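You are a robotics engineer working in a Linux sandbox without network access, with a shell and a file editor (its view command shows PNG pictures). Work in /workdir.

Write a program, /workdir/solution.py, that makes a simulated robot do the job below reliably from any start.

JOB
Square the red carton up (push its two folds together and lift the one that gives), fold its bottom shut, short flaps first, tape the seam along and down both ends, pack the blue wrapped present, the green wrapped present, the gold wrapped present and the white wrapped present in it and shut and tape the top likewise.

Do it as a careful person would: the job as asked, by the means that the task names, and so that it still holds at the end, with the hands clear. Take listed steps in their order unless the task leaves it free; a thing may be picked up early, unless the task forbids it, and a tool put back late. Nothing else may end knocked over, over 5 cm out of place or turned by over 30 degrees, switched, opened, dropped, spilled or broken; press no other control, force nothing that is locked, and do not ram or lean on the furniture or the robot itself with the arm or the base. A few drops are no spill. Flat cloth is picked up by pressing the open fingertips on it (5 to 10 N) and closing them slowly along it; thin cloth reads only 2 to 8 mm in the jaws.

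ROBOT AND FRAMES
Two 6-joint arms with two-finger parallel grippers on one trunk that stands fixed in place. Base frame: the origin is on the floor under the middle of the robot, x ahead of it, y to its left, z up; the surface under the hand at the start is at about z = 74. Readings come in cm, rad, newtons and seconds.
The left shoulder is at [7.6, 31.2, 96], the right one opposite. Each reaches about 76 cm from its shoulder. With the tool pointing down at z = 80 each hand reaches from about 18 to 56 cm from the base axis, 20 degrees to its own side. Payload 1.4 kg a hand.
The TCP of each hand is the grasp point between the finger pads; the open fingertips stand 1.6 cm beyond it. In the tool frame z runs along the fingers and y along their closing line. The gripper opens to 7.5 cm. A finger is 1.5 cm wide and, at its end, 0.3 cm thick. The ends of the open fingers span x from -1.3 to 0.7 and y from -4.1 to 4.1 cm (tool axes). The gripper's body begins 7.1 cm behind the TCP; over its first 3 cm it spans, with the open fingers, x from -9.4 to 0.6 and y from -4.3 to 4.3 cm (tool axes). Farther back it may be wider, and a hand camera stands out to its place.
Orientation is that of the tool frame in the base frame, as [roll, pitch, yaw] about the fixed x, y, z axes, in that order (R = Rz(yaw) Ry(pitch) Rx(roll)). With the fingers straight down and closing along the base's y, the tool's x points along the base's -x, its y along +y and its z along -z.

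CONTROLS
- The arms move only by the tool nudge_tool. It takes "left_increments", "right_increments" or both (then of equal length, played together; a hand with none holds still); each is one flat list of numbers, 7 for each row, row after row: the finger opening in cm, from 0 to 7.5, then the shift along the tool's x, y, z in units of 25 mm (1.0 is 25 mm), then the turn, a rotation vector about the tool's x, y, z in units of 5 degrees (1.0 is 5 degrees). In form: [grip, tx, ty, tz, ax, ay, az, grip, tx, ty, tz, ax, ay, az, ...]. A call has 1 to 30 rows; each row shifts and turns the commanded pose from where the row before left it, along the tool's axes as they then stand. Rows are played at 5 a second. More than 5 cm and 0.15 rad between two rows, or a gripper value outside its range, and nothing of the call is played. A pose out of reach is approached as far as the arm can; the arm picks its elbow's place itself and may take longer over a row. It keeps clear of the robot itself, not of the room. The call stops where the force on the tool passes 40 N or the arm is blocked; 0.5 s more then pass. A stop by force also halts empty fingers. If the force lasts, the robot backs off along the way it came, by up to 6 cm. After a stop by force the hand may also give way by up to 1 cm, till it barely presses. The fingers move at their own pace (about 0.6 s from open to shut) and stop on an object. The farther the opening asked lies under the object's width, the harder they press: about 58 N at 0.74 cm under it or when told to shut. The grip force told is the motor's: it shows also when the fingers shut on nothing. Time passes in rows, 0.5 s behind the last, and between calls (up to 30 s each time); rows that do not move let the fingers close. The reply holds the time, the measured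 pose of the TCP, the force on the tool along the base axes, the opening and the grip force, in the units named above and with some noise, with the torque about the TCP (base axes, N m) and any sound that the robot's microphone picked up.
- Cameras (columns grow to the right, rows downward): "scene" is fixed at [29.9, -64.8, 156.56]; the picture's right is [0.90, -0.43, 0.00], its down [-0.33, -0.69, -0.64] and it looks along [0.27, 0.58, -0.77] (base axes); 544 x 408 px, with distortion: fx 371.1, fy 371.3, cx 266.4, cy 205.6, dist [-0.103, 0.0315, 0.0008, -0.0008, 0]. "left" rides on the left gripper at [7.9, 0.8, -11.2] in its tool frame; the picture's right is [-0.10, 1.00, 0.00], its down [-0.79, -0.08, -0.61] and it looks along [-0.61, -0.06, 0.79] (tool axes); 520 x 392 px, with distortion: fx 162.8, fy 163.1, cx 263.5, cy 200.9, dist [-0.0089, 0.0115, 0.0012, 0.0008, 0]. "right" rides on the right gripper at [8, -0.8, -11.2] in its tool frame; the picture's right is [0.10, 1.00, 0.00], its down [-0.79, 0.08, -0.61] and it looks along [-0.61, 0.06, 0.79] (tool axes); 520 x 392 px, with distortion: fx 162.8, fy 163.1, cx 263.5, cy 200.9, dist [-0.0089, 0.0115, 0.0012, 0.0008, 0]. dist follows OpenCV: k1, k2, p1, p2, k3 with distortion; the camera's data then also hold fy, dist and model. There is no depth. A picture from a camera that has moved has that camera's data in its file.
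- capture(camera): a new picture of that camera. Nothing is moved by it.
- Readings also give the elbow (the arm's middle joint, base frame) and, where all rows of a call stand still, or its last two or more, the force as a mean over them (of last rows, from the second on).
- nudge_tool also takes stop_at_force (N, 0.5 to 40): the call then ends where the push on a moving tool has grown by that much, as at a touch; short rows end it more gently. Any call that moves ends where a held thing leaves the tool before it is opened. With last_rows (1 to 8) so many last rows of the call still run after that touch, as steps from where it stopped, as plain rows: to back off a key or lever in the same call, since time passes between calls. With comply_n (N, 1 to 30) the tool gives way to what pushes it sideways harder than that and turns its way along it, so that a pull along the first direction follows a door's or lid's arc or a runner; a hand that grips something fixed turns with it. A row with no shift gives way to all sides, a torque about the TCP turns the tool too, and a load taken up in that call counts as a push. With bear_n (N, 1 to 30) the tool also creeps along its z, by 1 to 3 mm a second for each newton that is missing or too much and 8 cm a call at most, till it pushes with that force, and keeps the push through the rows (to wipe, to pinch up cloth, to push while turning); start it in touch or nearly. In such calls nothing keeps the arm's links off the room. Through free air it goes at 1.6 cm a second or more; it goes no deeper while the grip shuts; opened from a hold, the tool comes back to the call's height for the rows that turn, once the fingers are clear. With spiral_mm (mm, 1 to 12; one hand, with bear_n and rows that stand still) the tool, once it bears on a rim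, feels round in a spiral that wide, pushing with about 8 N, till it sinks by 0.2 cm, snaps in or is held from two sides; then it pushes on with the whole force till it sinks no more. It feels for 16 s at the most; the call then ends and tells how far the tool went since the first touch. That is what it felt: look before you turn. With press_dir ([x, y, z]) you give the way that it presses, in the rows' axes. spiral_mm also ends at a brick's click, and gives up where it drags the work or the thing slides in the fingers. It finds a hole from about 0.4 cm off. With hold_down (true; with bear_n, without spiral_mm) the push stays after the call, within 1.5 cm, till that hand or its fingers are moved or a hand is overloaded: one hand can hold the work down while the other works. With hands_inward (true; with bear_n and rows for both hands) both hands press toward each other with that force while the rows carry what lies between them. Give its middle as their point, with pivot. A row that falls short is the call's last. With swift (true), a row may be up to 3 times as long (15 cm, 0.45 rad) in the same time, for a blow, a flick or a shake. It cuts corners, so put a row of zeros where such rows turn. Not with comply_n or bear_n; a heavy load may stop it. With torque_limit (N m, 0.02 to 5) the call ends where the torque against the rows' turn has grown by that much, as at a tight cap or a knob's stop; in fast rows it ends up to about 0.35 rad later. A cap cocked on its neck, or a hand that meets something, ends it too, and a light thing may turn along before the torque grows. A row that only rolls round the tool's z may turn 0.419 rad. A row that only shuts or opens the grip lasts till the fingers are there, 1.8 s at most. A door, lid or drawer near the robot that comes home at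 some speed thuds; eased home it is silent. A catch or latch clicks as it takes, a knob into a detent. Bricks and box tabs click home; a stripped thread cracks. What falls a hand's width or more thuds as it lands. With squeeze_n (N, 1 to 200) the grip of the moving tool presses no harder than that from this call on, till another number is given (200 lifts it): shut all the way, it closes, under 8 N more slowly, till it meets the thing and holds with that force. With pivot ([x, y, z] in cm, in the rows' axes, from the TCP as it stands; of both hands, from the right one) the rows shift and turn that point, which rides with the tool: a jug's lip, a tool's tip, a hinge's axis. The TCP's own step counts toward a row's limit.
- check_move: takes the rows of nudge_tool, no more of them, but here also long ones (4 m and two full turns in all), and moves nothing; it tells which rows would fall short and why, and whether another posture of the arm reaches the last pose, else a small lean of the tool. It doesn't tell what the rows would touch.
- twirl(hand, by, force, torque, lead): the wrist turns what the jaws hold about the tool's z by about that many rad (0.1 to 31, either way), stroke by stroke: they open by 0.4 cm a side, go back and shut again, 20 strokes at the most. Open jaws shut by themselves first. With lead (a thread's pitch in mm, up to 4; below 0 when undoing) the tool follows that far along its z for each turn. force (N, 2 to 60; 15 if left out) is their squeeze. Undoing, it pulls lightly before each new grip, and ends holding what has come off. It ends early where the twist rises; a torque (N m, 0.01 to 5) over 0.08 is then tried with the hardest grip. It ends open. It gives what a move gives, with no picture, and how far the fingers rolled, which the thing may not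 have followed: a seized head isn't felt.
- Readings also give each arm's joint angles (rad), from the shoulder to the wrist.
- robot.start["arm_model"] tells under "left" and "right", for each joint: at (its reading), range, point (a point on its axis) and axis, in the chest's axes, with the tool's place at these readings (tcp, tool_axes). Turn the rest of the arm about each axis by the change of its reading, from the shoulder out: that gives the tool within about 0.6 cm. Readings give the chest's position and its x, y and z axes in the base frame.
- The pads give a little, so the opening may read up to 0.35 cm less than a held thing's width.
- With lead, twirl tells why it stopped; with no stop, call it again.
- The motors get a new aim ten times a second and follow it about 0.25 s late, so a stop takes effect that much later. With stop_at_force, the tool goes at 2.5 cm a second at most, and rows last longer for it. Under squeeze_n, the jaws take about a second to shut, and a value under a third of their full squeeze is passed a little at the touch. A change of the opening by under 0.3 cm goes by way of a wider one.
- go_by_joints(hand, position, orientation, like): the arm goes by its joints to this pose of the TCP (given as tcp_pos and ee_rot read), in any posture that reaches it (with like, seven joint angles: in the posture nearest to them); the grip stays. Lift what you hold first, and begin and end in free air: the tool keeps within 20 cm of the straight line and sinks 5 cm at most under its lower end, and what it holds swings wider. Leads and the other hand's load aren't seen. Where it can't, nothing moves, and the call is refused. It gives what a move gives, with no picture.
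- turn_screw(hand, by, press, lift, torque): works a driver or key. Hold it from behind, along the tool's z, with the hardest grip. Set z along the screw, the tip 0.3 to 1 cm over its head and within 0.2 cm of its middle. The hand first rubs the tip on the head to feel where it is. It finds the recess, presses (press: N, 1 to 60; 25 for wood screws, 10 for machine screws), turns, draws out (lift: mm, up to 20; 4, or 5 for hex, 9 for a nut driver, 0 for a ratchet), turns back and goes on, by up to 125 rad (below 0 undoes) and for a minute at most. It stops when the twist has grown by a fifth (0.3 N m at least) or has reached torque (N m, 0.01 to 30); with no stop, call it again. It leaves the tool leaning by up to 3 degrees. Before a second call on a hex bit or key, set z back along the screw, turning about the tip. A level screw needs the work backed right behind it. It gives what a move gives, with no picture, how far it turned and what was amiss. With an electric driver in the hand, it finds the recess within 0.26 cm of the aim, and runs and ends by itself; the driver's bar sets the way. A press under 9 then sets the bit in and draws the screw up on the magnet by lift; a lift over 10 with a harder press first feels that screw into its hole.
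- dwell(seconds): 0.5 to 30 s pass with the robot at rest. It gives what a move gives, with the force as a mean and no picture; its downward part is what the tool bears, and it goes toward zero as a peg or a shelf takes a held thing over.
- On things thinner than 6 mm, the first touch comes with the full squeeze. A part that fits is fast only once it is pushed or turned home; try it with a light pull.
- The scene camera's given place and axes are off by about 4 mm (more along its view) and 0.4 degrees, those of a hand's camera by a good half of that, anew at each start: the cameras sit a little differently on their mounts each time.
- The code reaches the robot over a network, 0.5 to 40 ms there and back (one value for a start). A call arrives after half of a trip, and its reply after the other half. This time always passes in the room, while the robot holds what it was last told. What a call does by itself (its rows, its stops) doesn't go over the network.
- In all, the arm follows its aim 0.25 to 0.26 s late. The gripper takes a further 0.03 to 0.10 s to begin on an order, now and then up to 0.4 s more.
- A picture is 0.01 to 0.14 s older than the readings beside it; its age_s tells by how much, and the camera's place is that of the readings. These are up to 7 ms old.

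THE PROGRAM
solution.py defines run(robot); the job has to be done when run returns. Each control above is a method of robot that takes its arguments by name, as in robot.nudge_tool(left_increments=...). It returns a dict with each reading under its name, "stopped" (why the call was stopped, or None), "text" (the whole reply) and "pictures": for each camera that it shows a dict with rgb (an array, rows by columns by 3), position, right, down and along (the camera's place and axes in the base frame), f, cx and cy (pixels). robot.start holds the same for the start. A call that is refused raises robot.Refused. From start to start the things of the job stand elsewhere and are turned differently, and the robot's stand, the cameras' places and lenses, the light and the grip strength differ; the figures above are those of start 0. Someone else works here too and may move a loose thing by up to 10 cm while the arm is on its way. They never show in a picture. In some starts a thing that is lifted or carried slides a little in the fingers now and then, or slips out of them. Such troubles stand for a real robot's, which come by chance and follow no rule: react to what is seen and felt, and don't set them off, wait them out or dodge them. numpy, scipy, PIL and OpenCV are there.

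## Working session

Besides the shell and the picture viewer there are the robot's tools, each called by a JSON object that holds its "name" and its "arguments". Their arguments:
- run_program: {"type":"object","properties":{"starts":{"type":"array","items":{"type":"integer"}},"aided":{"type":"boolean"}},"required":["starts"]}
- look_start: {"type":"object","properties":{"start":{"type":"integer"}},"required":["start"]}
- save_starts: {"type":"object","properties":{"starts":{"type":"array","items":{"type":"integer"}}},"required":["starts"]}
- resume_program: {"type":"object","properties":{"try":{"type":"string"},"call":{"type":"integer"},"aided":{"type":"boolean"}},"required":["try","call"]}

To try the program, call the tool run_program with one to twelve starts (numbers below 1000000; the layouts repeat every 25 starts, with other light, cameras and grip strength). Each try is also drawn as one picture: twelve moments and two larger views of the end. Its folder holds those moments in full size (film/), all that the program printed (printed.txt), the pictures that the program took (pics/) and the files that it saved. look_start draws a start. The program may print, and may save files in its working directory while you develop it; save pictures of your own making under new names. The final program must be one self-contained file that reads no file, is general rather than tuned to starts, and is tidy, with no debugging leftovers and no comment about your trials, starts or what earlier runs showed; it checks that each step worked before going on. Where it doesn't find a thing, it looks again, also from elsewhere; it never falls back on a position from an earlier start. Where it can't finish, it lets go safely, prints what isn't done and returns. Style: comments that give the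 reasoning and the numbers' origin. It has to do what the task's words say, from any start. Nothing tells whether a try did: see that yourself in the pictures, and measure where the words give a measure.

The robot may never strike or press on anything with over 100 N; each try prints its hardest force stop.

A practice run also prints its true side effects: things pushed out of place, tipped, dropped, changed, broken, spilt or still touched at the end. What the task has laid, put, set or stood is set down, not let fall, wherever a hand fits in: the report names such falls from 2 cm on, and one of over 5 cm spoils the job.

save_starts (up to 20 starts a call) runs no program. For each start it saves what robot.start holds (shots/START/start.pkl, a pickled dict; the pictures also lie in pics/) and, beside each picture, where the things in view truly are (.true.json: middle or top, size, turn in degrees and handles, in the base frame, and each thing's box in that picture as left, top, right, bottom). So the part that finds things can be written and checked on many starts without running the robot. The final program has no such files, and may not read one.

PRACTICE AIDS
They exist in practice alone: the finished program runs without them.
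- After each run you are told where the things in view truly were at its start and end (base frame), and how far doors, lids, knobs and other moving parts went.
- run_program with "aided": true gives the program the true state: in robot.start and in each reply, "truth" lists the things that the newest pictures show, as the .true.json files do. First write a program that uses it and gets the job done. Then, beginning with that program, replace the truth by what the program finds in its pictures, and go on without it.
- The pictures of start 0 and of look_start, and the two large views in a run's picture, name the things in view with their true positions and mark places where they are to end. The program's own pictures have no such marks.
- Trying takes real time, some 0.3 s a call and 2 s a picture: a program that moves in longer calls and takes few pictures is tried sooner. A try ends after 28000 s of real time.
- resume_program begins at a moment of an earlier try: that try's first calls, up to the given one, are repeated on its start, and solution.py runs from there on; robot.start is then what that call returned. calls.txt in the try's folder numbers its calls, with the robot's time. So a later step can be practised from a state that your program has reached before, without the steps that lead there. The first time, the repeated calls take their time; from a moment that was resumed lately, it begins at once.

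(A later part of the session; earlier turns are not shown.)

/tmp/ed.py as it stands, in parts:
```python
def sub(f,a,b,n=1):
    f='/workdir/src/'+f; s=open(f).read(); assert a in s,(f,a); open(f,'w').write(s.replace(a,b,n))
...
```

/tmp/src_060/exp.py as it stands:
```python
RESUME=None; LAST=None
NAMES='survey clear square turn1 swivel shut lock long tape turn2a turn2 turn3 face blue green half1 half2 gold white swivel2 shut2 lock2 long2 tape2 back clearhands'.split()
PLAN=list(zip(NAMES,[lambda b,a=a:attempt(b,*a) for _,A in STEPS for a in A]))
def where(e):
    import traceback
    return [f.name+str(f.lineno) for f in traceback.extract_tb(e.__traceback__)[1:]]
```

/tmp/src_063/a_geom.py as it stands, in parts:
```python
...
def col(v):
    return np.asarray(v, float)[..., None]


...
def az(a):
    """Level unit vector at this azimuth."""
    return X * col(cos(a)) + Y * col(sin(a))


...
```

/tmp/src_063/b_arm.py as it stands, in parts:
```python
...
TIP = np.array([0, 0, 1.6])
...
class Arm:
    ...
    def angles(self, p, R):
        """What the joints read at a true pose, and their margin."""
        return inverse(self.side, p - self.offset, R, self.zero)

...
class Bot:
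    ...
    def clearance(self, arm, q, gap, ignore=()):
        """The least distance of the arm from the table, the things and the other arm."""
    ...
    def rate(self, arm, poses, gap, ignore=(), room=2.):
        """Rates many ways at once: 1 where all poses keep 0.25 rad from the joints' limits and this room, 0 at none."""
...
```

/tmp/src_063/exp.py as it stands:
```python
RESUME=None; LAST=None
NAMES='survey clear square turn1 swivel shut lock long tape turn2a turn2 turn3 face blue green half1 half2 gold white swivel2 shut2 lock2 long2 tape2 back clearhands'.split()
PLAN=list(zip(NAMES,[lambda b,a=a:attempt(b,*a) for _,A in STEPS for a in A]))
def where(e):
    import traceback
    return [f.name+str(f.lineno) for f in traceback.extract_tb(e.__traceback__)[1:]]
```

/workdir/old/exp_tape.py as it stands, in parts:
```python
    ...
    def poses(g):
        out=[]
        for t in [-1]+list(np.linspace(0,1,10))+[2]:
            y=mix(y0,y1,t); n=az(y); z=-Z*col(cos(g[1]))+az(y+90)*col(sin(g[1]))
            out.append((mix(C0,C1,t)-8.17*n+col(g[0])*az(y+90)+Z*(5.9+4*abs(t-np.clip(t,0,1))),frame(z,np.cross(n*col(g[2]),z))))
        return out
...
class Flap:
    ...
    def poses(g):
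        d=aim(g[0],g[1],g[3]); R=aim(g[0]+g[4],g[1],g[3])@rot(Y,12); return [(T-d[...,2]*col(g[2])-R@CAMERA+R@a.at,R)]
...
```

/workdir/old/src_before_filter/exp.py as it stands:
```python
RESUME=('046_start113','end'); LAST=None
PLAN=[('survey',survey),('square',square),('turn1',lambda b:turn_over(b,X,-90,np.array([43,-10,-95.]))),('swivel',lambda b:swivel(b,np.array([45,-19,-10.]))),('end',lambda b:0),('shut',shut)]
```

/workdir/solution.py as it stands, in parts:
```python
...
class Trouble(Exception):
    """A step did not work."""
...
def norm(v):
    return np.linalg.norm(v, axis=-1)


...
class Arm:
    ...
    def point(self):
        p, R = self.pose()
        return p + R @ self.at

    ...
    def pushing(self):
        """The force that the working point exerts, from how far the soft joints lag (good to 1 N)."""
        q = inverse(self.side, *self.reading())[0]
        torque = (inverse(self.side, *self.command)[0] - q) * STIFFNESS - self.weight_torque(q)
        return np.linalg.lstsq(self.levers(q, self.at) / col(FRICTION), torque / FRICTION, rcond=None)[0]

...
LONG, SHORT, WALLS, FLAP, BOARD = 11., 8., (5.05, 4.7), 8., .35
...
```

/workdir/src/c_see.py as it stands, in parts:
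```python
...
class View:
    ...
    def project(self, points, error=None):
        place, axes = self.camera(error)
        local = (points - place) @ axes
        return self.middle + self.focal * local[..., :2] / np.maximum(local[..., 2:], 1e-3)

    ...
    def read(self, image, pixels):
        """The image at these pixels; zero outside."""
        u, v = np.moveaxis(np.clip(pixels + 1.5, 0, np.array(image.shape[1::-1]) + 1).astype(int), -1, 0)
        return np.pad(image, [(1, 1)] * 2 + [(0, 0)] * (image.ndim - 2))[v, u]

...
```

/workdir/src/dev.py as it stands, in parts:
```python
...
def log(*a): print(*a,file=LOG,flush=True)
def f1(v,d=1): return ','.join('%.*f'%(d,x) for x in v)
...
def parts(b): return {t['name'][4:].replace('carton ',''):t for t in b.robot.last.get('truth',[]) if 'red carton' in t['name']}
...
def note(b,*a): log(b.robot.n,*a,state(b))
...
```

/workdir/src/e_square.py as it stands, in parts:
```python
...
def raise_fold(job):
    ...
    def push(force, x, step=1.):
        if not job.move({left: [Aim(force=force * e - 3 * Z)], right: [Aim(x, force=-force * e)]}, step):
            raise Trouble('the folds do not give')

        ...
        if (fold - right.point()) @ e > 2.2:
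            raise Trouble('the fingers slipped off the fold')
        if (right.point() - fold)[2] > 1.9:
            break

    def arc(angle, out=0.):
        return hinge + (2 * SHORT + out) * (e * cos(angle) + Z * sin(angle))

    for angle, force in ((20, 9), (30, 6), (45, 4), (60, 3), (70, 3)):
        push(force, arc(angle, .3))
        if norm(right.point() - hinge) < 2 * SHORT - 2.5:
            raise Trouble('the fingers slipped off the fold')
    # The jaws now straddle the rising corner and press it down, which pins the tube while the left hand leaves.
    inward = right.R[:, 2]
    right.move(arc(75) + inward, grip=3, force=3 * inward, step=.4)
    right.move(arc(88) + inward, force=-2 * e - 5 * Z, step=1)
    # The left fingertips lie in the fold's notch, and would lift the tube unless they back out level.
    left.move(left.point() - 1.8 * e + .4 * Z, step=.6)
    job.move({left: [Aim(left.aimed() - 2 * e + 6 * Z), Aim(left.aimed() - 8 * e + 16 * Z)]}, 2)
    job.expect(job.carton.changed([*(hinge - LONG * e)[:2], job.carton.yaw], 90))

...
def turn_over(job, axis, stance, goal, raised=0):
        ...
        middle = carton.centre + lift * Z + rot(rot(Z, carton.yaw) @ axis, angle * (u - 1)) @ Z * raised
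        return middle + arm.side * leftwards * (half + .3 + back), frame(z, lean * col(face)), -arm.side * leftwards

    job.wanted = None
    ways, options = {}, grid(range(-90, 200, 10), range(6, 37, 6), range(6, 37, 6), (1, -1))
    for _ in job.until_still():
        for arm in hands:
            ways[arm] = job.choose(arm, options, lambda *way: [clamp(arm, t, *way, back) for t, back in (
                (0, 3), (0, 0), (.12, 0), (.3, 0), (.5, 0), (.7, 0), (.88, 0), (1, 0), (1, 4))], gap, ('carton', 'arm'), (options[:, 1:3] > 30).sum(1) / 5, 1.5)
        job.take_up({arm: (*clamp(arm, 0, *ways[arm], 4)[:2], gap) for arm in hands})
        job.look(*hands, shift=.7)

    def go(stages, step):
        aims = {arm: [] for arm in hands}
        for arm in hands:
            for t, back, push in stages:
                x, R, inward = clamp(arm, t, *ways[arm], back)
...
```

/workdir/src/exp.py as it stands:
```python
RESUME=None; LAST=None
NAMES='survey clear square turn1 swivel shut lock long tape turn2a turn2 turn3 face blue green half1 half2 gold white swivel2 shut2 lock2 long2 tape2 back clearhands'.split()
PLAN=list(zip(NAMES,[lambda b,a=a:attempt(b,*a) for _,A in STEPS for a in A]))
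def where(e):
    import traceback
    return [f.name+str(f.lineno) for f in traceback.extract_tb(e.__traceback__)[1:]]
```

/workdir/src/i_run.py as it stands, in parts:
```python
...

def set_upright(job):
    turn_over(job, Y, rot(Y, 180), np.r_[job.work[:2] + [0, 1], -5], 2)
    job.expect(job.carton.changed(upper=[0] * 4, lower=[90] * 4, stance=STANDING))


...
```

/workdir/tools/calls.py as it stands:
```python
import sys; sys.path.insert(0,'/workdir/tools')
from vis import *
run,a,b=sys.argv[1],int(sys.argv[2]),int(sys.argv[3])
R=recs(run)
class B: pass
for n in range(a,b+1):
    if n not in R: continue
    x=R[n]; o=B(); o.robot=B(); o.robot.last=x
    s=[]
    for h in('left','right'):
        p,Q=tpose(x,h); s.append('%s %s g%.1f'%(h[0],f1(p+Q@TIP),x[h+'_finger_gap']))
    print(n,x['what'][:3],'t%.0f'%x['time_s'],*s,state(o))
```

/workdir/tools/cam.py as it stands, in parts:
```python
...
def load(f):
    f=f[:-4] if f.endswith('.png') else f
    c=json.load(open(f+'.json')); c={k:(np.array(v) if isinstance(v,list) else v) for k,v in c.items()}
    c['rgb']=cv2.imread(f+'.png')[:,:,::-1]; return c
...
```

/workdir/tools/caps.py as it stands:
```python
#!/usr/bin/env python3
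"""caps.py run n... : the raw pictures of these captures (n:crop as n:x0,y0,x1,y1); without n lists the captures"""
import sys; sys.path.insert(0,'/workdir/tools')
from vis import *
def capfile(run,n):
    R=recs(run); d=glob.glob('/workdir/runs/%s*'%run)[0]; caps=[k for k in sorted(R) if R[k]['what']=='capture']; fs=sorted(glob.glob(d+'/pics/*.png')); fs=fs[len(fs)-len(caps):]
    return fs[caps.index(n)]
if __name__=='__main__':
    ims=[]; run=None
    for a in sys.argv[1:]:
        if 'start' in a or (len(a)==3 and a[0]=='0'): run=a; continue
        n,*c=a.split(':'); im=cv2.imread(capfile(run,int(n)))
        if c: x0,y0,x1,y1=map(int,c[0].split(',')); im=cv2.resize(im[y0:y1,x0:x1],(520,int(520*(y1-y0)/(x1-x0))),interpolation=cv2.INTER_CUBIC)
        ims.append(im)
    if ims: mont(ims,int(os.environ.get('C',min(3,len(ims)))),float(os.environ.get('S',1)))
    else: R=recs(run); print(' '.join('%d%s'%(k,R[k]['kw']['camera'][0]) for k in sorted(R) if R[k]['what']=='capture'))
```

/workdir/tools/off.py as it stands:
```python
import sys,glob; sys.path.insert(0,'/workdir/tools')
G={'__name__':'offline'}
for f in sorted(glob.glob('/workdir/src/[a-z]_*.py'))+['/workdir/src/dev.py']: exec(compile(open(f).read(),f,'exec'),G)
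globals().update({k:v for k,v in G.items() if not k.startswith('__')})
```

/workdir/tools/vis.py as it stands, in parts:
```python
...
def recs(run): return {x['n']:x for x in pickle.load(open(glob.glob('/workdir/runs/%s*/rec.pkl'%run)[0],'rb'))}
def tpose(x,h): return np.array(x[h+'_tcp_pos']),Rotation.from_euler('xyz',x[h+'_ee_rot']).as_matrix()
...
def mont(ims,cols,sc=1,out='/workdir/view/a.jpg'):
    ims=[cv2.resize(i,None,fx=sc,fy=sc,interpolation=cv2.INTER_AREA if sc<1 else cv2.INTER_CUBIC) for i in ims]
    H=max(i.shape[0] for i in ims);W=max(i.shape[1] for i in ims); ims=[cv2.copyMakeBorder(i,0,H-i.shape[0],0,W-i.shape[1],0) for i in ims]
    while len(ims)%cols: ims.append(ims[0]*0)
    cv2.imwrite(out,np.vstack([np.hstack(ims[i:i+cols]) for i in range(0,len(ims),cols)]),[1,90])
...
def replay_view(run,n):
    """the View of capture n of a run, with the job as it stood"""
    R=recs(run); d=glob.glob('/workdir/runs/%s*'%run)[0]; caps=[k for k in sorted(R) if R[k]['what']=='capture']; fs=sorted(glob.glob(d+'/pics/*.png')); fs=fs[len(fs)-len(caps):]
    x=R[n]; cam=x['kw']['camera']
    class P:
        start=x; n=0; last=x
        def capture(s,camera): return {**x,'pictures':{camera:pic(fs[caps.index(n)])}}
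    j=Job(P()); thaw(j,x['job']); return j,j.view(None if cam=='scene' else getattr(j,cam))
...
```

```bash
cd /workdir && python3 tools/calls.py 066_start130 183 197 | cut -c1-220; echo; python3 tools/calls.py 066_start130 242 256 | cut -c1-220; cat > /tmp/sq.py <<'E'
import sys; sys.path.insert(0,'/workdir/tools')
from vis import *
import re
class B: pass
for d in sorted(glob.glob('/workdir/runs/06[36]_start*')):
    L=open(d+'/log.txt').read(); run=d.split('/')[-1]
    M=pickle.load(open(d+'/marks.pkl','rb'))
    if 'square' not in M: continue
    a=M['square'][0]; R=recs(run); b=M['turn1'][0] if 'turn1' in M else max(R)
    ns=[n for n in range(a,b) if R[n]['what']=='nudge_tool' and .55<R[n]['right_finger_gap']<1.3 and R[n]['left_finger_gap']<.3 and R[n]['left_tcp_pos'][2]<77]
    s=[]
    for n in ns[2:9]:
        x=R[n]; o=B(); o.robot=B(); o.robot.last=x; T=parts(o)
        p,Q=tpose(x,'right'); pl,Ql=tpose(x,'left')
        s.append('%.1f/%.1f r%s'%((pl+Ql@TIP)[2]-74,(p+Q@TIP)[2]-74,'%.0f'%T['left wall']['now'] if 'left wall' in T else '-'))
    print(run[:3],run[-3:],' | '.join(s))
E
python3 /tmp/sq.py
```

```text
183 nud t317 l 41.3,-0.6,76.5 g0.0 r 41.8,-42.4,76.7 g0.8 T 43.4,-21.4,74.7/-95 r2 
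184 nud t319 l 40.9,-0.2,74.2 g0.0 r 41.7,-42.4,74.6 g0.8 T 43.4,-21.4,74.7/-95 r2 
185 nud t320 l 40.7,-1.5,74.2 g0.0 r 42.1,-41.2,74.8 g0.8 T 43.4,-21.4,74.7/-95 r2 
186 nud t322 l 40.2,-2.5,74.5 g0.0 r 42.2,-39.7,75.5 g0.8 T 43.4,-21.2,74.7/-94 r2 
187 nud t324 l 40.2,-2.5,74.5 g0.0 r 43.2,-39.3,78.6 g0.8 T 43.9,-21.0,76.2/-93 r2 
188 nud t326 l 40.1,-2.3,74.6 g0.0 r 43.6,-38.5,81.9 g0.8 T 44.0,-20.5,77.8/-92 r2 
189 nud t327 l 40.1,-2.1,74.5 g0.0 r 43.6,-38.0,83.9 g0.8 T 44.0,-20.2,78.8/-92 r2 
190 nud t328 l 40.2,-1.7,74.5 g0.0 r 44.1,-36.5,87.3 g0.8 T 44.4,-19.4,80.5/-91 r2 
191 nud t330 l 40.2,-1.2,74.4 g0.0 r 45.3,-34.7,90.0 g0.8 T 45.0,-18.1,81.9/-89 r2 
192 nud t331 l 40.1,-1.1,74.4 g0.0 r 46.9,-33.1,92.0 g0.9 T 45.8,-17.2,83.0/-86 r2 
193 nud t333 l 40.2,-1.0,74.4 g0.0 r 47.8,-33.0,89.9 g3.0 T 46.2,-17.6,81.8/-85 r2 
194 nud t334 l 40.1,-0.8,74.4 g0.0 r 50.2,-31.7,90.3 g3.1 T 47.4,-16.8,82.0/-81 r2 
195 nud t336 l 39.2,2.5,74.5 g0.0 r 47.8,-29.3,89.9 g3.0 T 45.8,-13.9,81.8/-83 r2 
196 nud t338 l 40.5,8.9,90.4 g0.0 r 44.3,-23.8,90.1 g3.0 T 45.5,-13.1,74.7/-83 r2 
197 nud t341 l 40.6,8.9,90.4 g0.0 r 44.1,-14.6,82.9 g3.0 T 45.5,-13.1,74.7/-83 r2 

242 nud t427 l 43.0,-2.6,76.5 g0.0 r 41.2,-44.0,77.0 g0.8 T 44.0,-23.1,74.7/-93 r2 
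243 nud t428 l 42.5,-2.1,74.0 g0.0 r 41.1,-44.3,74.7 g0.8 T 44.0,-23.1,74.7/-93 r2 
244 nud t430 l 42.3,-3.3,74.2 g0.0 r 41.5,-43.3,74.9 g0.8 T 44.0,-23.1,74.7/-93 r2 
245 nud t432 l 42.0,-4.5,74.5 g0.0 r 41.4,-41.6,75.5 g0.8 T 44.0,-23.2,74.7/-93 r2 
246 nud t434 l 42.0,-4.5,74.5 g0.0 r 42.1,-41.2,78.4 g0.8 T 44.4,-23.0,76.1/-92 r2 
247 nud t435 l 41.9,-4.3,74.5 g0.0 r 42.3,-40.5,81.6 g0.8 T 44.4,-22.6,77.8/-91 r2 
248 nud t436 l 41.9,-3.8,74.1 g0.0 r 42.0,-39.6,83.8 g0.8 T 44.2,-21.9,78.8/-92 r2 
249 nud t438 l 42.0,-3.5,74.1 g0.0 r 42.6,-38.3,87.1 g0.8 T 44.6,-21.1,80.5/-91 r2 
250 nud t440 l 42.0,-3.1,74.0 g0.0 r 43.7,-36.6,89.9 g0.8 T 45.1,-20.1,81.9/-89 r2 
251 nud t441 l 42.0,-3.0,74.0 g0.0 r 43.9,-32.4,91.5 g0.8 T 45.3,-17.8,82.8/-89 r48 
252 nud t442 l 42.0,-3.0,74.0 g0.0 r 42.9,-29.4,90.1 g3.0 T 44.8,-16.8,81.8/-91 r67 
253 nud t444 l 42.0,-3.0,74.0 g0.0 r 42.9,-25.9,91.1 g3.0 T 44.8,-14.9,82.3/-91 r81 
254 nud t445 l 42.1,-1.2,74.2 g0.0 r 42.9,-25.9,91.1 g3.0 T 44.8,-14.9,82.2/-91 r81 
255 nud t448 l 42.3,6.8,90.0 g0.0 r 42.9,-25.9,91.1 g3.0 T 44.8,-14.9,82.2/-91 r81 
256 nud t451 l 42.3,6.8,90.0 g0.0 r 43.4,-15.3,86.7 g3.0 T 45.0,-11.3,80.0/-92 r135 
063 112 0.4/1.0 r2 | 0.4/3.3 r2 | 0.4/6.4 r2 | 0.4/8.7 r2 | 0.3/11.8 r2 | 0.3/14.3 r2 | 0.3/16.1 r65
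063 113 0.2/0.7 r2 | 0.2/3.3 r2 | 0.2/6.5 r2 | 0.1/8.9 r2 | 0.1/12.2 r2 | 0.1/14.9 r56 | 0.1/16.3 r68
063 114 -0.2/0.7 r2 | -0.2/0.7 r2 | -0.2/2.9 r2 | -0.2/6.1 r6 | -0.3/8.6 r6 | -0.3/11.9 r7 | -0.4/14.6 r58
063 115 1.2/1.2 r2 | 1.2/3.5 r2 | 1.2/6.9 r3 | 1.2/9.1 r3 | 1.1/12.4 r3 | 1.0/15.4 r53 | 1.0/16.7 r68
063 116 0.8/1.3 r2 | 0.8/3.6 r2 | 0.9/6.9 r8 | 0.8/9.1 r9 | 0.7/12.6 r39 | 0.7/15.4 r59 | 0.7/16.7 r70
063 118 0.4/0.9 r2 | 0.4/3.1 r2 | 0.4/6.6 r4 | 0.4/8.8 r4 | 0.4/12.3 r12 | 0.3/15.1 r58 | 0.3/16.5 r70
063 119 0.1/1.2 r2 | 0.1/3.8 r2 | 0.1/6.9 r3 | 0.1/9.1 r3 | -0.0/12.3 r3 | -0.2/15.0 r48 | -0.1/16.5 r64
063 120 -0.3/0.9 r2 | -0.4/0.9 r2 | -0.4/3.2 r2 | -0.4/6.6 r6 | -0.4/8.8 r8 | -0.4/12.0 r14 | -0.5/14.8 r59
063 121 0.4/0.5 r2 | 0.4/2.8 r2 | 0.5/6.0 r3 | 0.4/8.4 r3 | 0.3/11.7 r3 | 0.2/14.3 r57 | 0.2/15.9 r69
063 122 0.8/0.4 r2 | 0.8/2.9 r2 | 0.9/6.3 r9 | 0.8/8.5 r11 | 0.7/11.8 r32 | 0.7/14.6 r59 | 0.7/16.0 r70
063 123 0.4/0.5 r2 | 0.4/3.0 r2 | 0.4/6.4 r11 | 0.4/8.6 r14 | 0.3/11.8 r32 | 0.3/14.7 r59 | 0.3/15.8 r70
066 124 1.0/0.2 r2 | 1.0/2.6 r2 | 1.0/5.7 r11 | 0.9/8.1 r12 | 0.8/11.4 r32 | 0.8/14.4 r59 | 0.8/15.8 r70
066 125 0.1/0.6 r2 | 0.1/3.1 r2 | 0.1/6.3 r6 | 0.1/8.6 r6 | 0.0/12.0 r6 | -0.1/14.3 r56 | -0.1/15.9 r68
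066 126 0.1/0.9 r2 | 0.1/3.2 r2 | 0.2/6.4 r3 | 0.1/8.9 r3 | 0.0/12.3 r3 | -0.1/14.8 r49 | -0.1/16.1 r68
066 127 1.3/1.2 r2 | 1.2/3.7 r2 | 1.3/7.0 r2 | 1.2/9.2 r3 | 1.1/12.2 r3 | 1.0/14.9 r51 | 1.0/16.5 r65
066 128 
066 129 0.4/0.5 r2 | 0.5/2.9 r2 | 0.4/6.3 r8 | 0.4/8.5 r8 | 0.4/11.6 r33 | 0.4/14.3 r57 | 0.4/15.8 r69
066 130 0.5/1.5 r2 | 0.5/4.5 r2 | 0.6/7.5 r2 | 0.5/9.9 r2 | 0.5/13.2 r2 | 0.4/15.8 r2 | 0.4/17.5 r2
066 131 1.3/0.4 r2 | 1.3/3.0 r2 | 1.2/6.1 r2 | 1.2/8.3 r2 | 1.1/11.8 r2 | 1.1/14.4 r56 | 1.1/15.7 r68
066 132 1.2/1.2 r2 | 1.2/3.6 r2 | 1.2/6.7 r7 | 1.2/9.0 r8 | 1.2/12.2 r34 | 1.1/15.3 r58 | 1.1/16.7 r69
066 133 0.7/0.7 r2 | 0.7/3.0 r2 | 0.8/6.4 r5 | 0.6/8.6 r6 | 0.6/12.0 r14 | 0.6/14.6 r57 | 0.6/15.9 r70
066 134 -0.3/-0.1 r2 | -0.1/0.0 r2 | -0.1/2.7 r2 | -0.1/5.9 r12 | -0.2/8.1 r13 | -0.3/11.3 r35 | -0.3/14.0 r56
066 135 0.3/1.0 r2 | 0.3/3.3 r2 | 0.3/6.7 r5 | 0.2/8.9 r7 | 0.2/12.1 r12 | 0.2/15.0 r56 | 0.2/16.3 r69
```

```bash
cd /workdir && cat tools/vis.py | head -60; cat tools/low.sh tools/mk.sh; cat tools/dry_patch.py | head -80; ls tools
```

```text
import sys; sys.path.insert(0,'/workdir/tools')
from off import *; import off,json,glob,pickle,os
def pic(f):
    f=f[:-4] if f.endswith('.png') else f
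    c=json.load(open(f+'.json')); c['rgb']=cv2.imread(f+'.png')[:,:,::-1]; return c
def recs(run): return {x['n']:x for x in pickle.load(open(glob.glob('/workdir/runs/%s*/rec.pkl'%run)[0],'rb'))}
def tpose(x,h): return np.array(x[h+'_tcp_pos']),Rotation.from_euler('xyz',x[h+'_ee_rot']).as_matrix()
def draw(v,solid,spacing=.6,border=None):
    im=v.rgb[:,:,::-1].astype(np.uint8).copy(); im[~v.open]=im[~v.open]//2+np.array([60,0,0],np.uint8)
    if border is not None:
        for p in border[0].round().astype(int): cv2.circle(im,tuple(map(int,p)),0,(255,255,0))
    for s in (solid if isinstance(solid,list) else [solid]):
        m=edge_marks(s,spacing); on,_=outline(v,s,m)
        for p in v.project(marked(s,m[0][on],m[1][on])): cv2.circle(im,(int(p[0]+.5),int(p[1]+.5)),1,(0,255,0),-1)
    return im
def mont(ims,cols,sc=1,out='/workdir/view/a.jpg'):
    ims=[cv2.resize(i,None,fx=sc,fy=sc,interpolation=cv2.INTER_AREA if sc<1 else cv2.INTER_CUBIC) for i in ims]
    H=max(i.shape[0] for i in ims);W=max(i.shape[1] for i in ims); ims=[cv2.copyMakeBorder(i,0,H-i.shape[0],0,W-i.shape[1],0) for i in ims]
    while len(ims)%cols: ims.append(ims[0]*0)
    cv2.imwrite(out,np.vstack([np.hstack(ims[i:i+cols]) for i in range(0,len(ims),cols)]),[1,90])
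def hand_mask(v,p,R,gap):
    """own gripper"""
    v.open&=~grow((abs(v.red)<.3)&(abs(v.blue)<.27)&(v.light<125)&(np.arange(v.red.shape[0])[:,None]>165),1)
def replay_view(run,n):
    """the View of capture n of a run, with the job as it stood"""
    R=recs(run); d=glob.glob('/workdir/runs/%s*'%run)[0]; caps=[k for k in sorted(R) if R[k]['what']=='capture']; fs=sorted(glob.glob(d+'/pics/*.png')); fs=fs[len(fs)-len(caps):]
    x=R[n]; cam=x['kw']['camera']
    class P:
        start=x; n=0; last=x
        def capture(s,camera): return {**x,'pictures':{camera:pic(fs[caps.index(n)])}}
    j=Job(P()); thaw(j,x['job']); return j,j.view(None if cam=='scene' else getattr(j,cam))
off.G['log']=lambda *a:None
#!/bin/bash
# low.sh starts... : dry-runs in two processes, shows failures and low ratings
cd /workdir; cat src/[a-z]_*.py src/dev.py src/exp.py > solution.py
tools/dry.py "$@" 2>&1 | cut -c1-170
awk '/####/{printf "\n%s:",$2} /pick place/{printf " [%s>%s]",$3,$4} /pick hook /{printf " HOOK %s %s;",$3,$4} /pick hold /{if($5<0.3)printf " hold %s %s %s;",$3,$4,$5} /pick/&&$2!="hold"&&$2!="place"{if($4<0.25)printf " %s %s %s;",$2,$3,$4}' /tmp/dry/log.txt; echo
cd /workdir; cat src/[a-z]_*.py src/dev.py src/exp.py > solution.py; tools/dry.py "$@"; [ -z "$NOPICK" ] && grep -E 'pick|####|DRY' /tmp/dry/log.txt
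_route=Bot.route
def why(s,arm,q,gap):
    c,r=arm.balls(q,gap); out=[('table',c[:,2]-s.table-r)]+[(k,b.distance(c)-r) for k,bs in {**s.things,'stand':STAND}.items() for b in bs]
    o=s.other(arm); out+=[('arm%d'%i,norm(c-a)-b-r) for i,(a,b) in enumerate(zip(*o.balls(o.joints(),o.grip)))]
    k,d=min(out,key=lambda x:x[1].min()); return '%s/ball%d %.1f'%(k,d.argmin(),d.min())
def route(s,arm,goal,gap,least):
    try: return _route(s,arm,goal,gap,least)
    except Trouble: log('DRY route',[why(s,arm,mix(arm.joints(),goal,t),gap) for t in (0,.2,.4,.6,.7,.8,.9,1)]); raise
Bot.route=route
_choose=Bot.choose
def choose(s,arm,options,poses,gap,ignore=(),cost=0,room=2.):
    sc=s.rate(arm,poses(*options.T),gap,ignore,room); k=np.argmax(sc-cost)
    if sc[k]<.4:
        T=s.things; s.things={a:b for a,b in T.items() if a not in ignore}
        log('DRY why',*['[m%.2f %s]'%(m,why(s,arm,q,gap)) for q,m in [arm.angles(x-R@arm.at,R) for x,R,*_ in poses(*options[k])]]); s.things=T
    return _choose(s,arm,options,poses,gap,ignore,cost,room)
Bot.choose=choose
_spy=lambda s,name,arm: setattr(arm,'dry_gap',2.1 if name=='gun' else s.sizes[name][1])
Job.spy=_spy
_go=Roller.go
def go(s,along,above,slope,*a,**k):
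    x,z=_go(s,along,above,slope,*a,**k); s.job.heard='snap' if 49<slope<73 and above<0 else 'rip'
    return (x-1.5 if above>1 and x>12 and slope==74 else x),(z-1.5 if along<-11 and z>0 else z)
Roller.go=go
_amove=Arm.move
def amove(a,x=None,R=None,grip=None,force=O,step=3.,**k):
    f=sys._getframe(1)
    if f.f_code.co_name=='pull_in' and force is not O:
        job,name=a.bot,f.f_locals['name']; d=unit(x-a.aimed()); p=job.places[name].copy(); S=job.sizes[name]; c=a.aimed()+1.6*d
        job.count.append('P')
        if S[2]>6:
            flat=abs(az(p[2])@d)>.7; e=az(p[2]+90*(not flat)); e=e*np.sign(e@d); L,W,H=PRESENTS[name][0]
            job.sizes[name]=np.array([L,W,H] if flat else [L,H,W]); p=np.r_[p[:2]+e[:2]*(L/2+2),azimuth(e)]
        else:
            c2=(S[0]**2+S[1]**2)/12; r=np.r_[c[:2]-p[:2],0]
            for _ in range(9):
                t=np.cross(Z,r)[:2]; F=np.linalg.solve(np.eye(2)+np.outer(t,t)/c2,d[:2]*.5); w=np.degrees(t@F/c2)
                new=p+np.r_[F,w]
                if min(footprint_room(job,new[None],S[:2]/2,(name,))[0],.1+min(job.things['carton'][0].distance(job.cover(name,new)[0].corners())))<0: break
                p=new; r=rot(Z,w)@r
        job.note(name,p)
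    return _amove(a,x,R,grip,force,step,**k)
Arm.move=amove
Job.count=[]
def attempt(job,action,*a): return action(job,*a)
def check_tape(job): job.overlook()
def seen_inside(job,name): job.travel(job.right, *in_carton(job, SIDES[name], 56, 2, 2.5, FLAP + 6)); return True
_release=Job.release
def release(s,arm,gap): _release(s,arm,gap); arm.dry_gap=0
Job.release=release
def hub_in_hand(job): return np.ones(3,bool)
calfit.py
calib.py
calls.py
cam.py
caps.py
dry.py
dry_patch.py
ed.py
fitview.py
gunmap.py
gunt.py
ins.py
last.sh
lay.py
logs.sh
low.sh
mc.py
mc.sh
mk.sh
mont.py
off.py
rec.py
sheet.py
spots.py
sum.sh
t1.py
t2.py
t3.py
vis.py
```

```bash
cd /workdir && cat tools/off.py tools/dry.py; cat > /tmp/t129.py <<'E'
import sys; sys.path.insert(0,'/workdir/tools')
from vis import *
j,v=replay_view('066_start129',284)
import off
G=off.G
def choose(s,arm,options,poses,gap,ignore=(),cost=0,room=2.):
    sc=s.rate(arm,poses(*options.T),gap,ignore,room); k=np.argmax(sc-cost)
    print(arm.name,sc[k],options[k], np.sort(sc)[::-1][:8])
    for x,R,*_ in poses(*options[k]):
        q,m=arm.angles(x-R@arm.at,R); print(x,q,'%.2f'%m,'%.1f'%s.clearance(arm,q,gap,ignore))
    if arm.name=='right':
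        x,R,inw=poses(*options[k])[0] if 0 else (None,None,None)
        a,b=poses(*options[k])[:2]; x=a[0]+(a[0]-b[0])/3; print(arm.angles(x-a[1]@arm.at,a[1]), np.degrees(arm.zero))
        raise SystemExit
    return options[k]
G['Bot'].choose=choose
G['set_upright'](j)
E
python3 /tmp/t129.py
```

```text
import sys,glob; sys.path.insert(0,'/workdir/tools')
G={'__name__':'offline'}
for f in sorted(glob.glob('/workdir/src/[a-z]_*.py'))+['/workdir/src/dev.py']: exec(compile(open(f).read(),f,'exec'),G)
globals().update({k:v for k,v in G.items() if not k.startswith('__')})
#!/usr/bin/env python3
"""dry.py [survey number] : plays solution.py on ideal arms; pictures show what is expected"""
import sys,os,pickle,numpy as np,glob,time
sys.path.insert(0,'/workdir/tools'); from scipy.spatial.transform import Rotation as Rot
os.makedirs('/tmp/dry',exist_ok=True); os.chdir('/tmp/dry')
M={'__name__':'dry'}; exec(compile(open('/workdir/solution.py').read(),'/workdir/solution.py','exec'),M)
Job=M['Job']
def look(s,*arms,guesses=(),**k): return [None]*(len(arms)+1)
Job.look=look; Job.find=lambda s,*a,**k:True; Job.view=lambda s,a=None:None
exec(open('/workdir/tools/dry_patch.py').read(),M)
class Fake:
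    Refused=RuntimeError
    def __init__(s,d,state,first):
        s.d,s.first=d,first; s.start=dict(state,text='',stopped=None); s.start.pop('truth',None); s.r=dict(s.start); s.r['time_s']=0
    def setup(s,b): s.bot=b; M['thaw'](b,s.d)
    def capture(s,camera): return dict(s.r,pictures={camera:{}})
    def dwell(s,seconds): return s.r
    def nudge_tool(s,**k):
        s.r=dict(s.r)
        for a in (s.bot.left,s.bot.right):
            h=a.name
            if h+'_increments' not in k: continue
            p,R=M['forward'](a.side,a.angles(a.p,a.R)[0])[:2]; s.r.update({h+'_tcp_pos':p,h+'_ee_rot':Rot.from_matrix(R).as_euler('xyz'),h+'_finger_gap':max(a.grip,getattr(a,'dry_gap',0))})
        s.r['time_s']+=.5+.2*len(list(k.values())[0])/7
        return s.r
def one(f):
    try: t0=time.time(); M['run'](f); print('dry ok sim %.0f cpu %.1f'%(f.r['time_s'],time.time()-t0))
    except Exception as e:
        import traceback; print(''.join('  line %d %s\n'%(f.lineno,f.line[:140]) for f in traceback.extract_tb(e.__traceback__) if f.filename.endswith('solution.py') and f.name not in('<lambda>','play','row','move','shift','run')),repr(e))
if len(sys.argv)>1:
    for k in sys.argv[1:]:
        M['log']('#### ',k); print(k,end=' ')
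        if k.isdigit(): one(Fake(*pickle.load(open('/workdir/view/surveys.pkl','rb'))[int(k)],'clear'))
        else:
            run,step=k.split(':'); n,d,st=pickle.load(open(glob.glob('/workdir/runs/%s*/marks.pkl'%run)[0],'rb'))[step]; one(Fake(d,st,step))
elif M['RESUME']:
    run,step=M['RESUME']; n,d,st=pickle.load(open(glob.glob('/workdir/runs/%s*/marks.pkl'%run)[0],'rb'))[step]; print('resume at call',n); one(Fake(d,st,step))
left 1.0 [30. 18. 36.  1.] [1.   1.   1.   1.   0.82 0.57 0.57 0.57]
[40.96  0.87 85.39] [ 0.37  0.65  2.47 -1.25  0.5  -1.41] 0.29 4.8
[40.48 -2.09 85.39] [ 0.46  0.67  2.44 -1.28  0.58 -1.36] 0.26 4.7
[40.48 -2.09 87.39] [ 0.46  0.58  2.45 -1.2   0.58 -1.36] 0.33 5.8
[40.56 -2.37 89.05] [ 0.48  0.37  2.32 -0.63  0.64 -1.19] 0.60 6.4
[40.95 -2.72 88.79] [ 0.48  0.4   2.02 -0.07  0.64 -1.04] 0.60 6.3
[41.58 -3.07 86.65] [ 0.46  0.64  1.59  0.46  0.58 -0.96] 0.54 5.7
[42.25 -3.38 83.23] [ 0.44  1.04  1.01  1.03  0.51 -0.98] 0.38 3.8
[42.25 -3.38 81.23] [ 0.44  1.07  1.04  0.98  0.51 -0.98] 0.41 1.8
[42.6   0.6  81.23] [ 0.36  1.06  1.07  1.09  0.51 -1.13] 0.44 1.8
right 0.3858632660846091 [30. 18. 30.  1.] [0.48 0.45 0.45 0.39 0.36 0.36 0.21 0.21]
[ 37.24 -22.13  85.39] [-0.31  0.33  2.81 -0.67  0.21 -1.95] 0.11 5.9
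[ 37.72 -19.17  85.39] [-0.16  0.46  2.89 -1.28  0.32 -1.55] 0.16 3.5
[ 37.72 -19.17  87.39] [-0.16  0.3   2.9  -1.12  0.32 -1.55] 0.15 4.6
[ 38.1  -19.5   89.05] [-0.16  0.    2.64 -0.17  0.36 -1.58] 0.33 7.3
[ 38.81 -19.89  88.79] [-0.14  0.15  2.28  0.47  0.43 -1.6 ] 0.39 7.2
[ 39.77 -20.28  86.65] [-0.13  0.47  1.88  0.95  0.49 -1.59] 0.46 6.4
[ 40.75 -20.62  83.23] [-0.11  0.85  1.47  1.35  0.55 -1.58] 0.19 5.9
[ 40.75 -20.62  81.23] [-0.11  0.89  1.48  1.29  0.55 -1.58] 0.24 4.9
[ 40.4  -24.6   81.23] [-0.21  0.94  1.41  1.44  0.61 -1.73] 0.10 3.7
(array([-0.35,  0.3 ,  2.74, -0.36,  0.18, -2.17]), np.float64(-0.1117827697481224)) [-0.62  0.12  0.25  2.22 -0.78 -2.7 ]
```

```bash
cd /workdir && cp -r src /tmp/src_066 && cat tools/ed.py && python3 - <<'E'
import sys; sys.path.insert(0,'tools')
from ed import *
sub('e_square.py',"(0, 3), (0, 0), (.12, 0)","(0, 4), (0, 2), (0, 0), (.12, 0)")
sub('e_square.py',"""    for angle, force in ((20, 9), (30, 6), (45, 4), (60, 3), (70, 3)):
        push(force, arc(angle, .3))
        if norm(right.point() - hinge) < 2 * SHORT - 2.5:
            raise Trouble('the fingers slipped off the fold')
""","""    def lift(angle, force):
        push(force, arc(angle, .3))
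        note(job, 'lift', angle, force, f1(left.pushing()), f1(right.pushing()), '%.1f' % (span - norm(right.point() - left.point())))
        if norm(right.point() - hinge) < 2 * SHORT - 2.5:
            raise Trouble('the fingers slipped off the fold')

    span = norm(right.point() - left.point())
    lift(20, 11)
    lift(30, 10)
    # Until the creases give, the carton only tilts as a whole. Opened to 42 degrees, its folds are 2.4 cm closer.
    for force in range(7, 20, 3):
        lift(42, force)
        if norm(right.point() - left.point()) < span - 1.3:
            break
    else:
        push(7, fold)
        raise Trouble('the creases do not give')
    lift(56, 4)
    lift(70, 3)
""")
E
sed -i "1s/.*/RESUME=('066_start130','square'); LAST='turn1'/" src/exp.py; tools/mk.sh; for s in 124 125 126 127 129 131 132 133 134 135; do echo -n "066_start$s:turn2a "; done > /tmp/args; sed -i "1s/.*/RESUME=None; LAST='turn3'/" src/exp.py; NOPICK=1 tools/mk.sh $(cat /tmp/args) >/dev/null; grep -E 'pick|####' /tmp/dry/log.txt | awk '/####/{printf "\n%s",$2} /pick/{printf " %s",$4}'; sed -i "1s/.*/RESUME=('066_start130','square'); LAST='turn1'/" src/exp.py; cat src/[a-z]_*.py src/dev.py src/exp.py > solution.py
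```

```text
def sub(f,a,b,n=1):
    f='/workdir/src/'+f; s=open(f).read(); assert a in s,(f,a); open(f,'w').write(s.replace(a,b,n))
def cut(f,a,b,new):
    f='/workdir/src/'+f; s=open(f).read(); i=s.index(a); j=s.index(b,i) if b else len(s); open(f,'w').write(s[:i]+new+s[j:])
resume at call 64
dry ok sim 102 cpu 13.5
   pick raise_fold left 0.91 [0.   0.15]
   pick raise_fold right 0.88 [0.   0.35]
   pick raise_fold left 0.91 [0.   0.15]
   pick raise_fold right 0.88 [0.   0.35]
   pick turn_over left 0.87 [40. 30. 18.  1.]
DRY why [m0.18 table/ball9 2.5] [m0.16 table/ball9 2.4] [m0.16 table/ball9 2.4] [m0.16 table/ball9 4.4] [m0.32 stand/ball22 5.8] [m0.48 stand/ball22 5.9] [m0.30 stand/ball22 5.9] [m0.16 stand/ball22 5.7] [m0.22 stand/ball22 5.6] [m0.09 stand/ball22 5.3]
   pick turn_over right 0.35 [20. 30. 30. -1.]

066_start124:turn2aTraceback (most recent call last):
  File "/workdir/tools/dry.py", line 35, in <module>
    run,step=k.split(':'); n,d,st=pickle.load(open(glob.glob('/workdir/runs/%s*/marks.pkl'%run)[0],'rb'))[step]; one(Fake(d,st,step))
                                  ~~~~~~~~~~~~~~~~~~~~~~~~~~~~~~~~~~~~~~~~~~~~~~~~~~~~~~~~~~~~~~~~~~~~~~~^^^^^^
KeyError: 'turn2a'
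```

{"name": "resume_program", "arguments": {"try": "066_start130", "call": 64, "aided": true}}

```text
start 130: the program ran to its end; ended at 247 s after 71 calls; force stops 0; side effects: none; picture: runs/067_start130/film.png
truly, at the start (base frame, cm): red carton middle [45.2, -28.3, 74.2], turned 13.0 degrees; wrapped present middle [39.5, 0.1, 75.9], turned 180.0 degrees; red carton inside top [46.2, -32.6, 82.3], turned 13.0 degrees; wrapped present middle [41.0, 8.2, 76.0], turned -7.0 degrees; wrapped present middle [52.5, -2.9, 75.7], turned -92.0 degrees; wrapped present middle [62.5, 6.4, 76.0], turned 169.0 degrees; red carton left top flap middle [40.3, -20.4, 74.8], turned to 0.0 degrees (shut 90.0, open 0.0); red carton left wall middle [42.3, -29.0, 74.8], turned to 2.0 degrees (shut 90.0, open 0.0); red carton front top flap middle [43.2, -19.4, 74.2], turned to 0.0 degrees (shut 90.0, open 0.0); red carton left bottom flap middle [44.3, -37.5, 74.8], turned to 0.0 degrees (shut 90.0, open 0.0); red carton front bottom flap middle [47.3, -37.2, 74.2], turned to 0.0 degrees (shut 90.0, open 0.0); red carton back wall middle [60.8, -24.6, 75.1], turned to 178.0 degrees (shut 90.0, open 0.0); red carton back top flap middle [58.7, -15.8, 75.1], turned to 0.0 degrees (shut 90.0, open 0.0); kettle switch middle [68.8, 41.3, 85.8], turned to 0.0 degrees (shut 0.0, open 14.0); red carton back bottom flap middle [62.9, -33.5, 75.1], turned to 0.0 degrees (shut 90.0, open 0.0); red carton right top flap middle [61.8, -15.5, 74.5], turned to -0.0 degrees (shut 90.0, open 0.0)
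truly, at the end (base frame, cm): red carton middle [31.2, -12.9, 87.1], turned -95.0 degrees; wrapped present middle [51.4, 7.7, 75.9], turned -136.0 degrees; red carton inside top [39.4, -13.5, 91.6], turned -95.0 degrees; wrapped present middle [41.0, 8.3, 76.0], turned -7.0 degrees; wrapped present middle [33.8, 2.7, 75.7], turned 135.0 degrees; wrapped present middle [62.5, 6.4, 76.0], turned 169.0 degrees; red carton right wall middle [38.4, -25.1, 87.1], turned to 86.8 degrees (shut 90.0, open 0.0); red carton left wall middle [40.3, -2.8, 87.1], turned to 86.8 degrees (shut 90.0, open 0.0); red carton right bottom flap middle [38.4, -25.1, 95.9], turned to -0.0 degrees (shut 90.0, open 0.0); red carton left bottom flap middle [40.3, -2.9, 95.9], turned to 0.3 degrees (shut 90.0, open 0.0); red carton right top flap middle [38.4, -25.1, 78.4], turned to -0.0 degrees (shut 90.0, open 0.0); red carton left top flap middle [40.3, -2.8, 78.4], turned to 0.1 degrees (shut 90.0, open 0.0); red carton back wall middle [47.4, -15.1, 87.1], turned to 93.2 degrees (shut 90.0, open 0.0); red carton back bottom flap middle [47.4, -15.1, 96.3], turned to 0.4 degrees (shut 90.0, open 0.0); red carton front bottom flap middle [31.2, -12.9, 96.3], turned to 0.1 degrees (shut 90.0, open 0.0); red carton back top flap middle [47.4, -15.1, 78.0], turned to 0.0 degrees (shut 90.0, open 0.0)
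truly, parts that move: red carton left top flap turns from 90 (shut) to 0 (open) degrees: 0 at the start, 0 to 0.4 on the way, 0.1 at the end; red carton left wall turns from 90 (shut) to 0 (open) degrees: 2 at the start, 2 to 135 on the way, 86.8 at the end; red carton front top flap turns from 90 (shut) to 0 (open) degrees: 0 at the start, 0 to 0.5 on the way, 0.5 at the end; red carton left bottom flap turns from 90 (shut) to 0 (open) degrees: 0 at the start, 0 to 0.3 on the way, 0.3 at the end; red carton front bottom flap turns from 90 (shut) to 0 (open) degrees: 0 at the start, 0 to 0.1 on the way, 0.1 at the end; red carton back wall turns from 90 (shut) to 0 (open) degrees: 178 at the start, 45 to 178 on the way, 93.2 at the end; red carton back top flap turns from 90 (shut) to 0 (open) degrees: 0 at the start, 0 to 0 on the way, 0 at the end; kettle switch turns from 0 (shut) to 14 (open) degrees: 0 at the start, 0 to 0 on the way, 0 at the end
```

```bash
cd /workdir && grep -v "pick" runs/067_start130/log.txt | cut -c1-200; sed -i "1s/.*/RESUME=None; LAST='turn3'/" src/exp.py; NOPICK=1 tools/mk.sh $(cut -d' ' -f2- /tmp/args) >/dev/null; grep -E 'pick|####' /tmp/dry/log.txt | awk '/####/{printf "\n%s",$2} /pick/{printf " %s",$4}'
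```

```text
== square 64 t99
73 see 46.2,-23.9,74.6/-29 r2 f0,0,0,0 q0.88 l 0.2,-0.2,-0.2,-0.4,-0.4,-0.9 r 0.3,0.3,-0.4,0.6,-0.9,0.4 T 46.2,-24.0,74.7/-29 r2  
81 see 46.2,-24.2,74.6/-76 r2 f0,0,0,0 q0.81 l 0.2,-0.3,-0.2,-0.5,-0.3,-1.2 r 0.3,0.3,-0.4,0.8,-0.6,0.4 T 46.3,-24.2,74.7/-76 r2  
89 see 41.7,-22.7,74.6/-88 r2 f0,0,0,0 q0.83 l 0.2,-0.2,-0.2,-0.5,-0.3,-1.2 r 0.2,0.2,-0.4,0.6,-0.6,0.2 T 41.8,-22.7,74.7/-87 r2  
94 see 41.7,-22.6,74.6/-88 r2 f0,0,0,0 q0.83 l 0.4,0.1,-0.2,-1.0,-1.0,-1.0 r 0.2,0.1,-0.6,0.5,-0.8,-0.3 T 41.8,-22.7,74.7/-87 r2  
99 see 41.7,-22.6,74.6/-88 r2 f0,0,0,0 q0.86 l 0.5,0.2,-0.2,-1.0,-1.0,-1.0 r 0.1,0.1,-0.6,0.6,-1.0,-0.4 T 41.8,-22.7,74.7/-87 r2  
105 lift 20 11 0.2,-8.3,-1.4 -1.2,10.9,-2.0 0.4 T 42.0,-21.7,77.8/-87 r13 
106 lift 30 10 0.3,-7.6,-1.4 0.1,8.3,-2.3 1.9 T 41.5,-20.4,79.4/-88 r39 
107 lift 42 7 -0.2,-3.9,-1.0 0.6,4.5,-0.6 2.9 T 41.5,-19.5,80.5/-88 r49 
108 lift 56 4 -0.0,-1.4,-1.0 0.3,3.0,-1.1 3.8 T 41.5,-18.3,81.7/-88 r57 
109 lift 70 3 -0.2,-0.4,-1.1 0.3,2.9,-1.1 5.6 T 41.5,-16.8,82.5/-88 r69 
116 see 41.9,-10.2,80.3/-90 r132 f0,0,0,0 q0.69 l 0.6,-0.0,0.2,-1.8,-1.1,-1.1 T 41.8,-10.8,80.0/- r135  
123 see 42.2,-17.5,82.3/-89 r87 f0,0,0,0 q0.76 l 0.6,-0.3,0.0,-1.0,-0.2,-0.9 r 0.3,0.1,-0.5,0.9,-0.7,0.2 T 42.0,-17.7,82.3/-89 r87  
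== turn1 123 t221
128 see 42.3,-17.8,82.3/-90 r87 f0,0,0,0 q0.80 l -0.2,-0.1,0.3,-0.5,-1.0,-1.3 r 0.1,0.1,-0.2,0.5,-1.0,-0.7 T 42.0,-17.7,82.3/-89 r87  
135 see 39.6,-14.0,87.0/-95 r87 f0,0,0,0 q0.78 l 0.5,-0.1,-0.1,-1.7,-1.1,0.2 r 0.2,0.1,-0.4,0.2,-1.0,-0.6 T 39.3,-14.0,87.1/-95 r87  
== swivel 135 t246

066_start125:turn2a 1.00 1.00 1.00 1.00 1.00 0.54
066_start126:turn2a 1.00 1.00 1.00 1.00 1.00 0.57
066_start127:turn2a 1.00 1.00 1.00 0.95 1.00 0.63
066_start129:turn2a 1.00 1.00 1.00 1.00 1.00 0.29
066_start131:turn2a 0.87 1.00 1.00 1.00 0.88 0.46
066_start132:turn2a 1.00 1.00 1.00 0.95 1.00 0.59
066_start133:turn2a 1.00 1.00 1.00 0.96 1.00 0.62
066_start134:turn2a 1.00 1.00 1.00 1.00 1.00 0.48
066_start135:turn2a 0.93 1.00 1.00 1.00 0.82 0.61
```

```bash
cd /workdir && C=2 python3 tools/caps.py 066_start124 269 275 278 186
```

```text
(no output)
```

View /workdir/view/a.jpg

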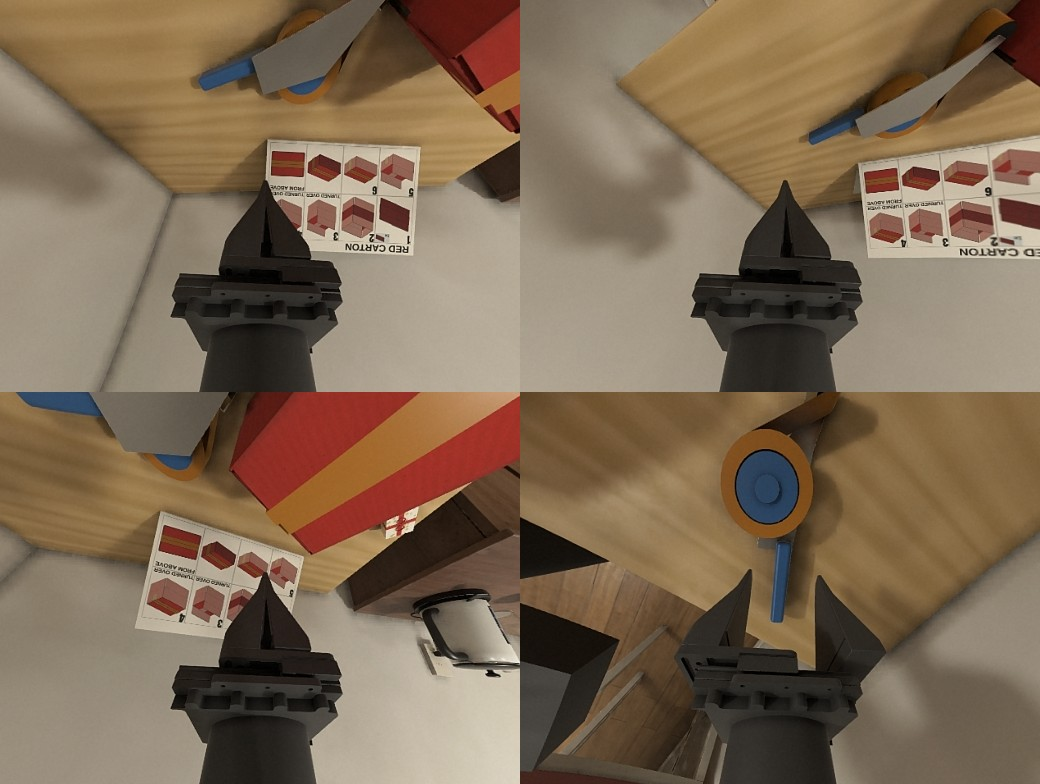

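```bash
cd /workdir && cat > /tmp/rect.py <<'E'
import sys; sys.path.insert(0,'/workdir/tools')
from vis import *
ims=[]
for n,z in ((269,5.6),(275,5.6),(270,5.6),(269,3.3)):
    j,v=replay_view('066_start124',n)
    xs,ys=np.meshgrid(np.arange(-8,28,.06),np.arange(10,-8,-.06))
    P=np.array([50.8,-49.9,74+z])+col(xs)*az(103)+col(-ys)*az(193)
    px=v.project(P).astype(np.float32)
    im=cv2.remap(v.rgb[:,:,::-1].astype(np.uint8),px[...,0],px[...,1],cv2.INTER_CUBIC)
    for x in range(-5,28,5):
        for y in range(-5,10,5):
            cv2.circle(im,(int((x+8)/.06),int((10-y)/.06)),3 if x or y else 6,(0,0,255),-1)
    ims.append(im)
    for x,y in((12,0),(10,2),(16,-1),(0,0)):
        p=v.project(np.array([50.8,-49.9,74+z])+x*az(103)-y*az(193)); print(n,x,y,v.read(v.tint,p))
mont(ims,2)
E
python3 /tmp/rect.py
```

```text
269 12 0 [-0.15  0.3  -0.13]
269 10 2 [-0.15  0.31 -0.12]
269 16 -1 [-0.13  0.3  -0.13]
269 0 0 [ 0.01  0.02 -0.07]
275 12 0 [-0.14  0.32 -0.07]
275 10 2 [-0.14  0.32 -0.08]
275 16 -1 [-0.14  0.31 -0.07]
275 0 0 [-0.    0.02 -0.01]
270 12 0 [-0.13  0.29 -0.06]
270 10 2 [-0.13  0.29 -0.06]
270 16 -1 [-0.13  0.28 -0.08]
270 0 0 [ 0.03 -0.01 -0.18]
269 12 0 [-0.14  0.3  -0.13]
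269 10 2 [-0.14  0.31 -0.12]
269 16 -1 [-0.13  0.3  -0.13]
269 0 0 [-0.65  0.78 -0.11]
```

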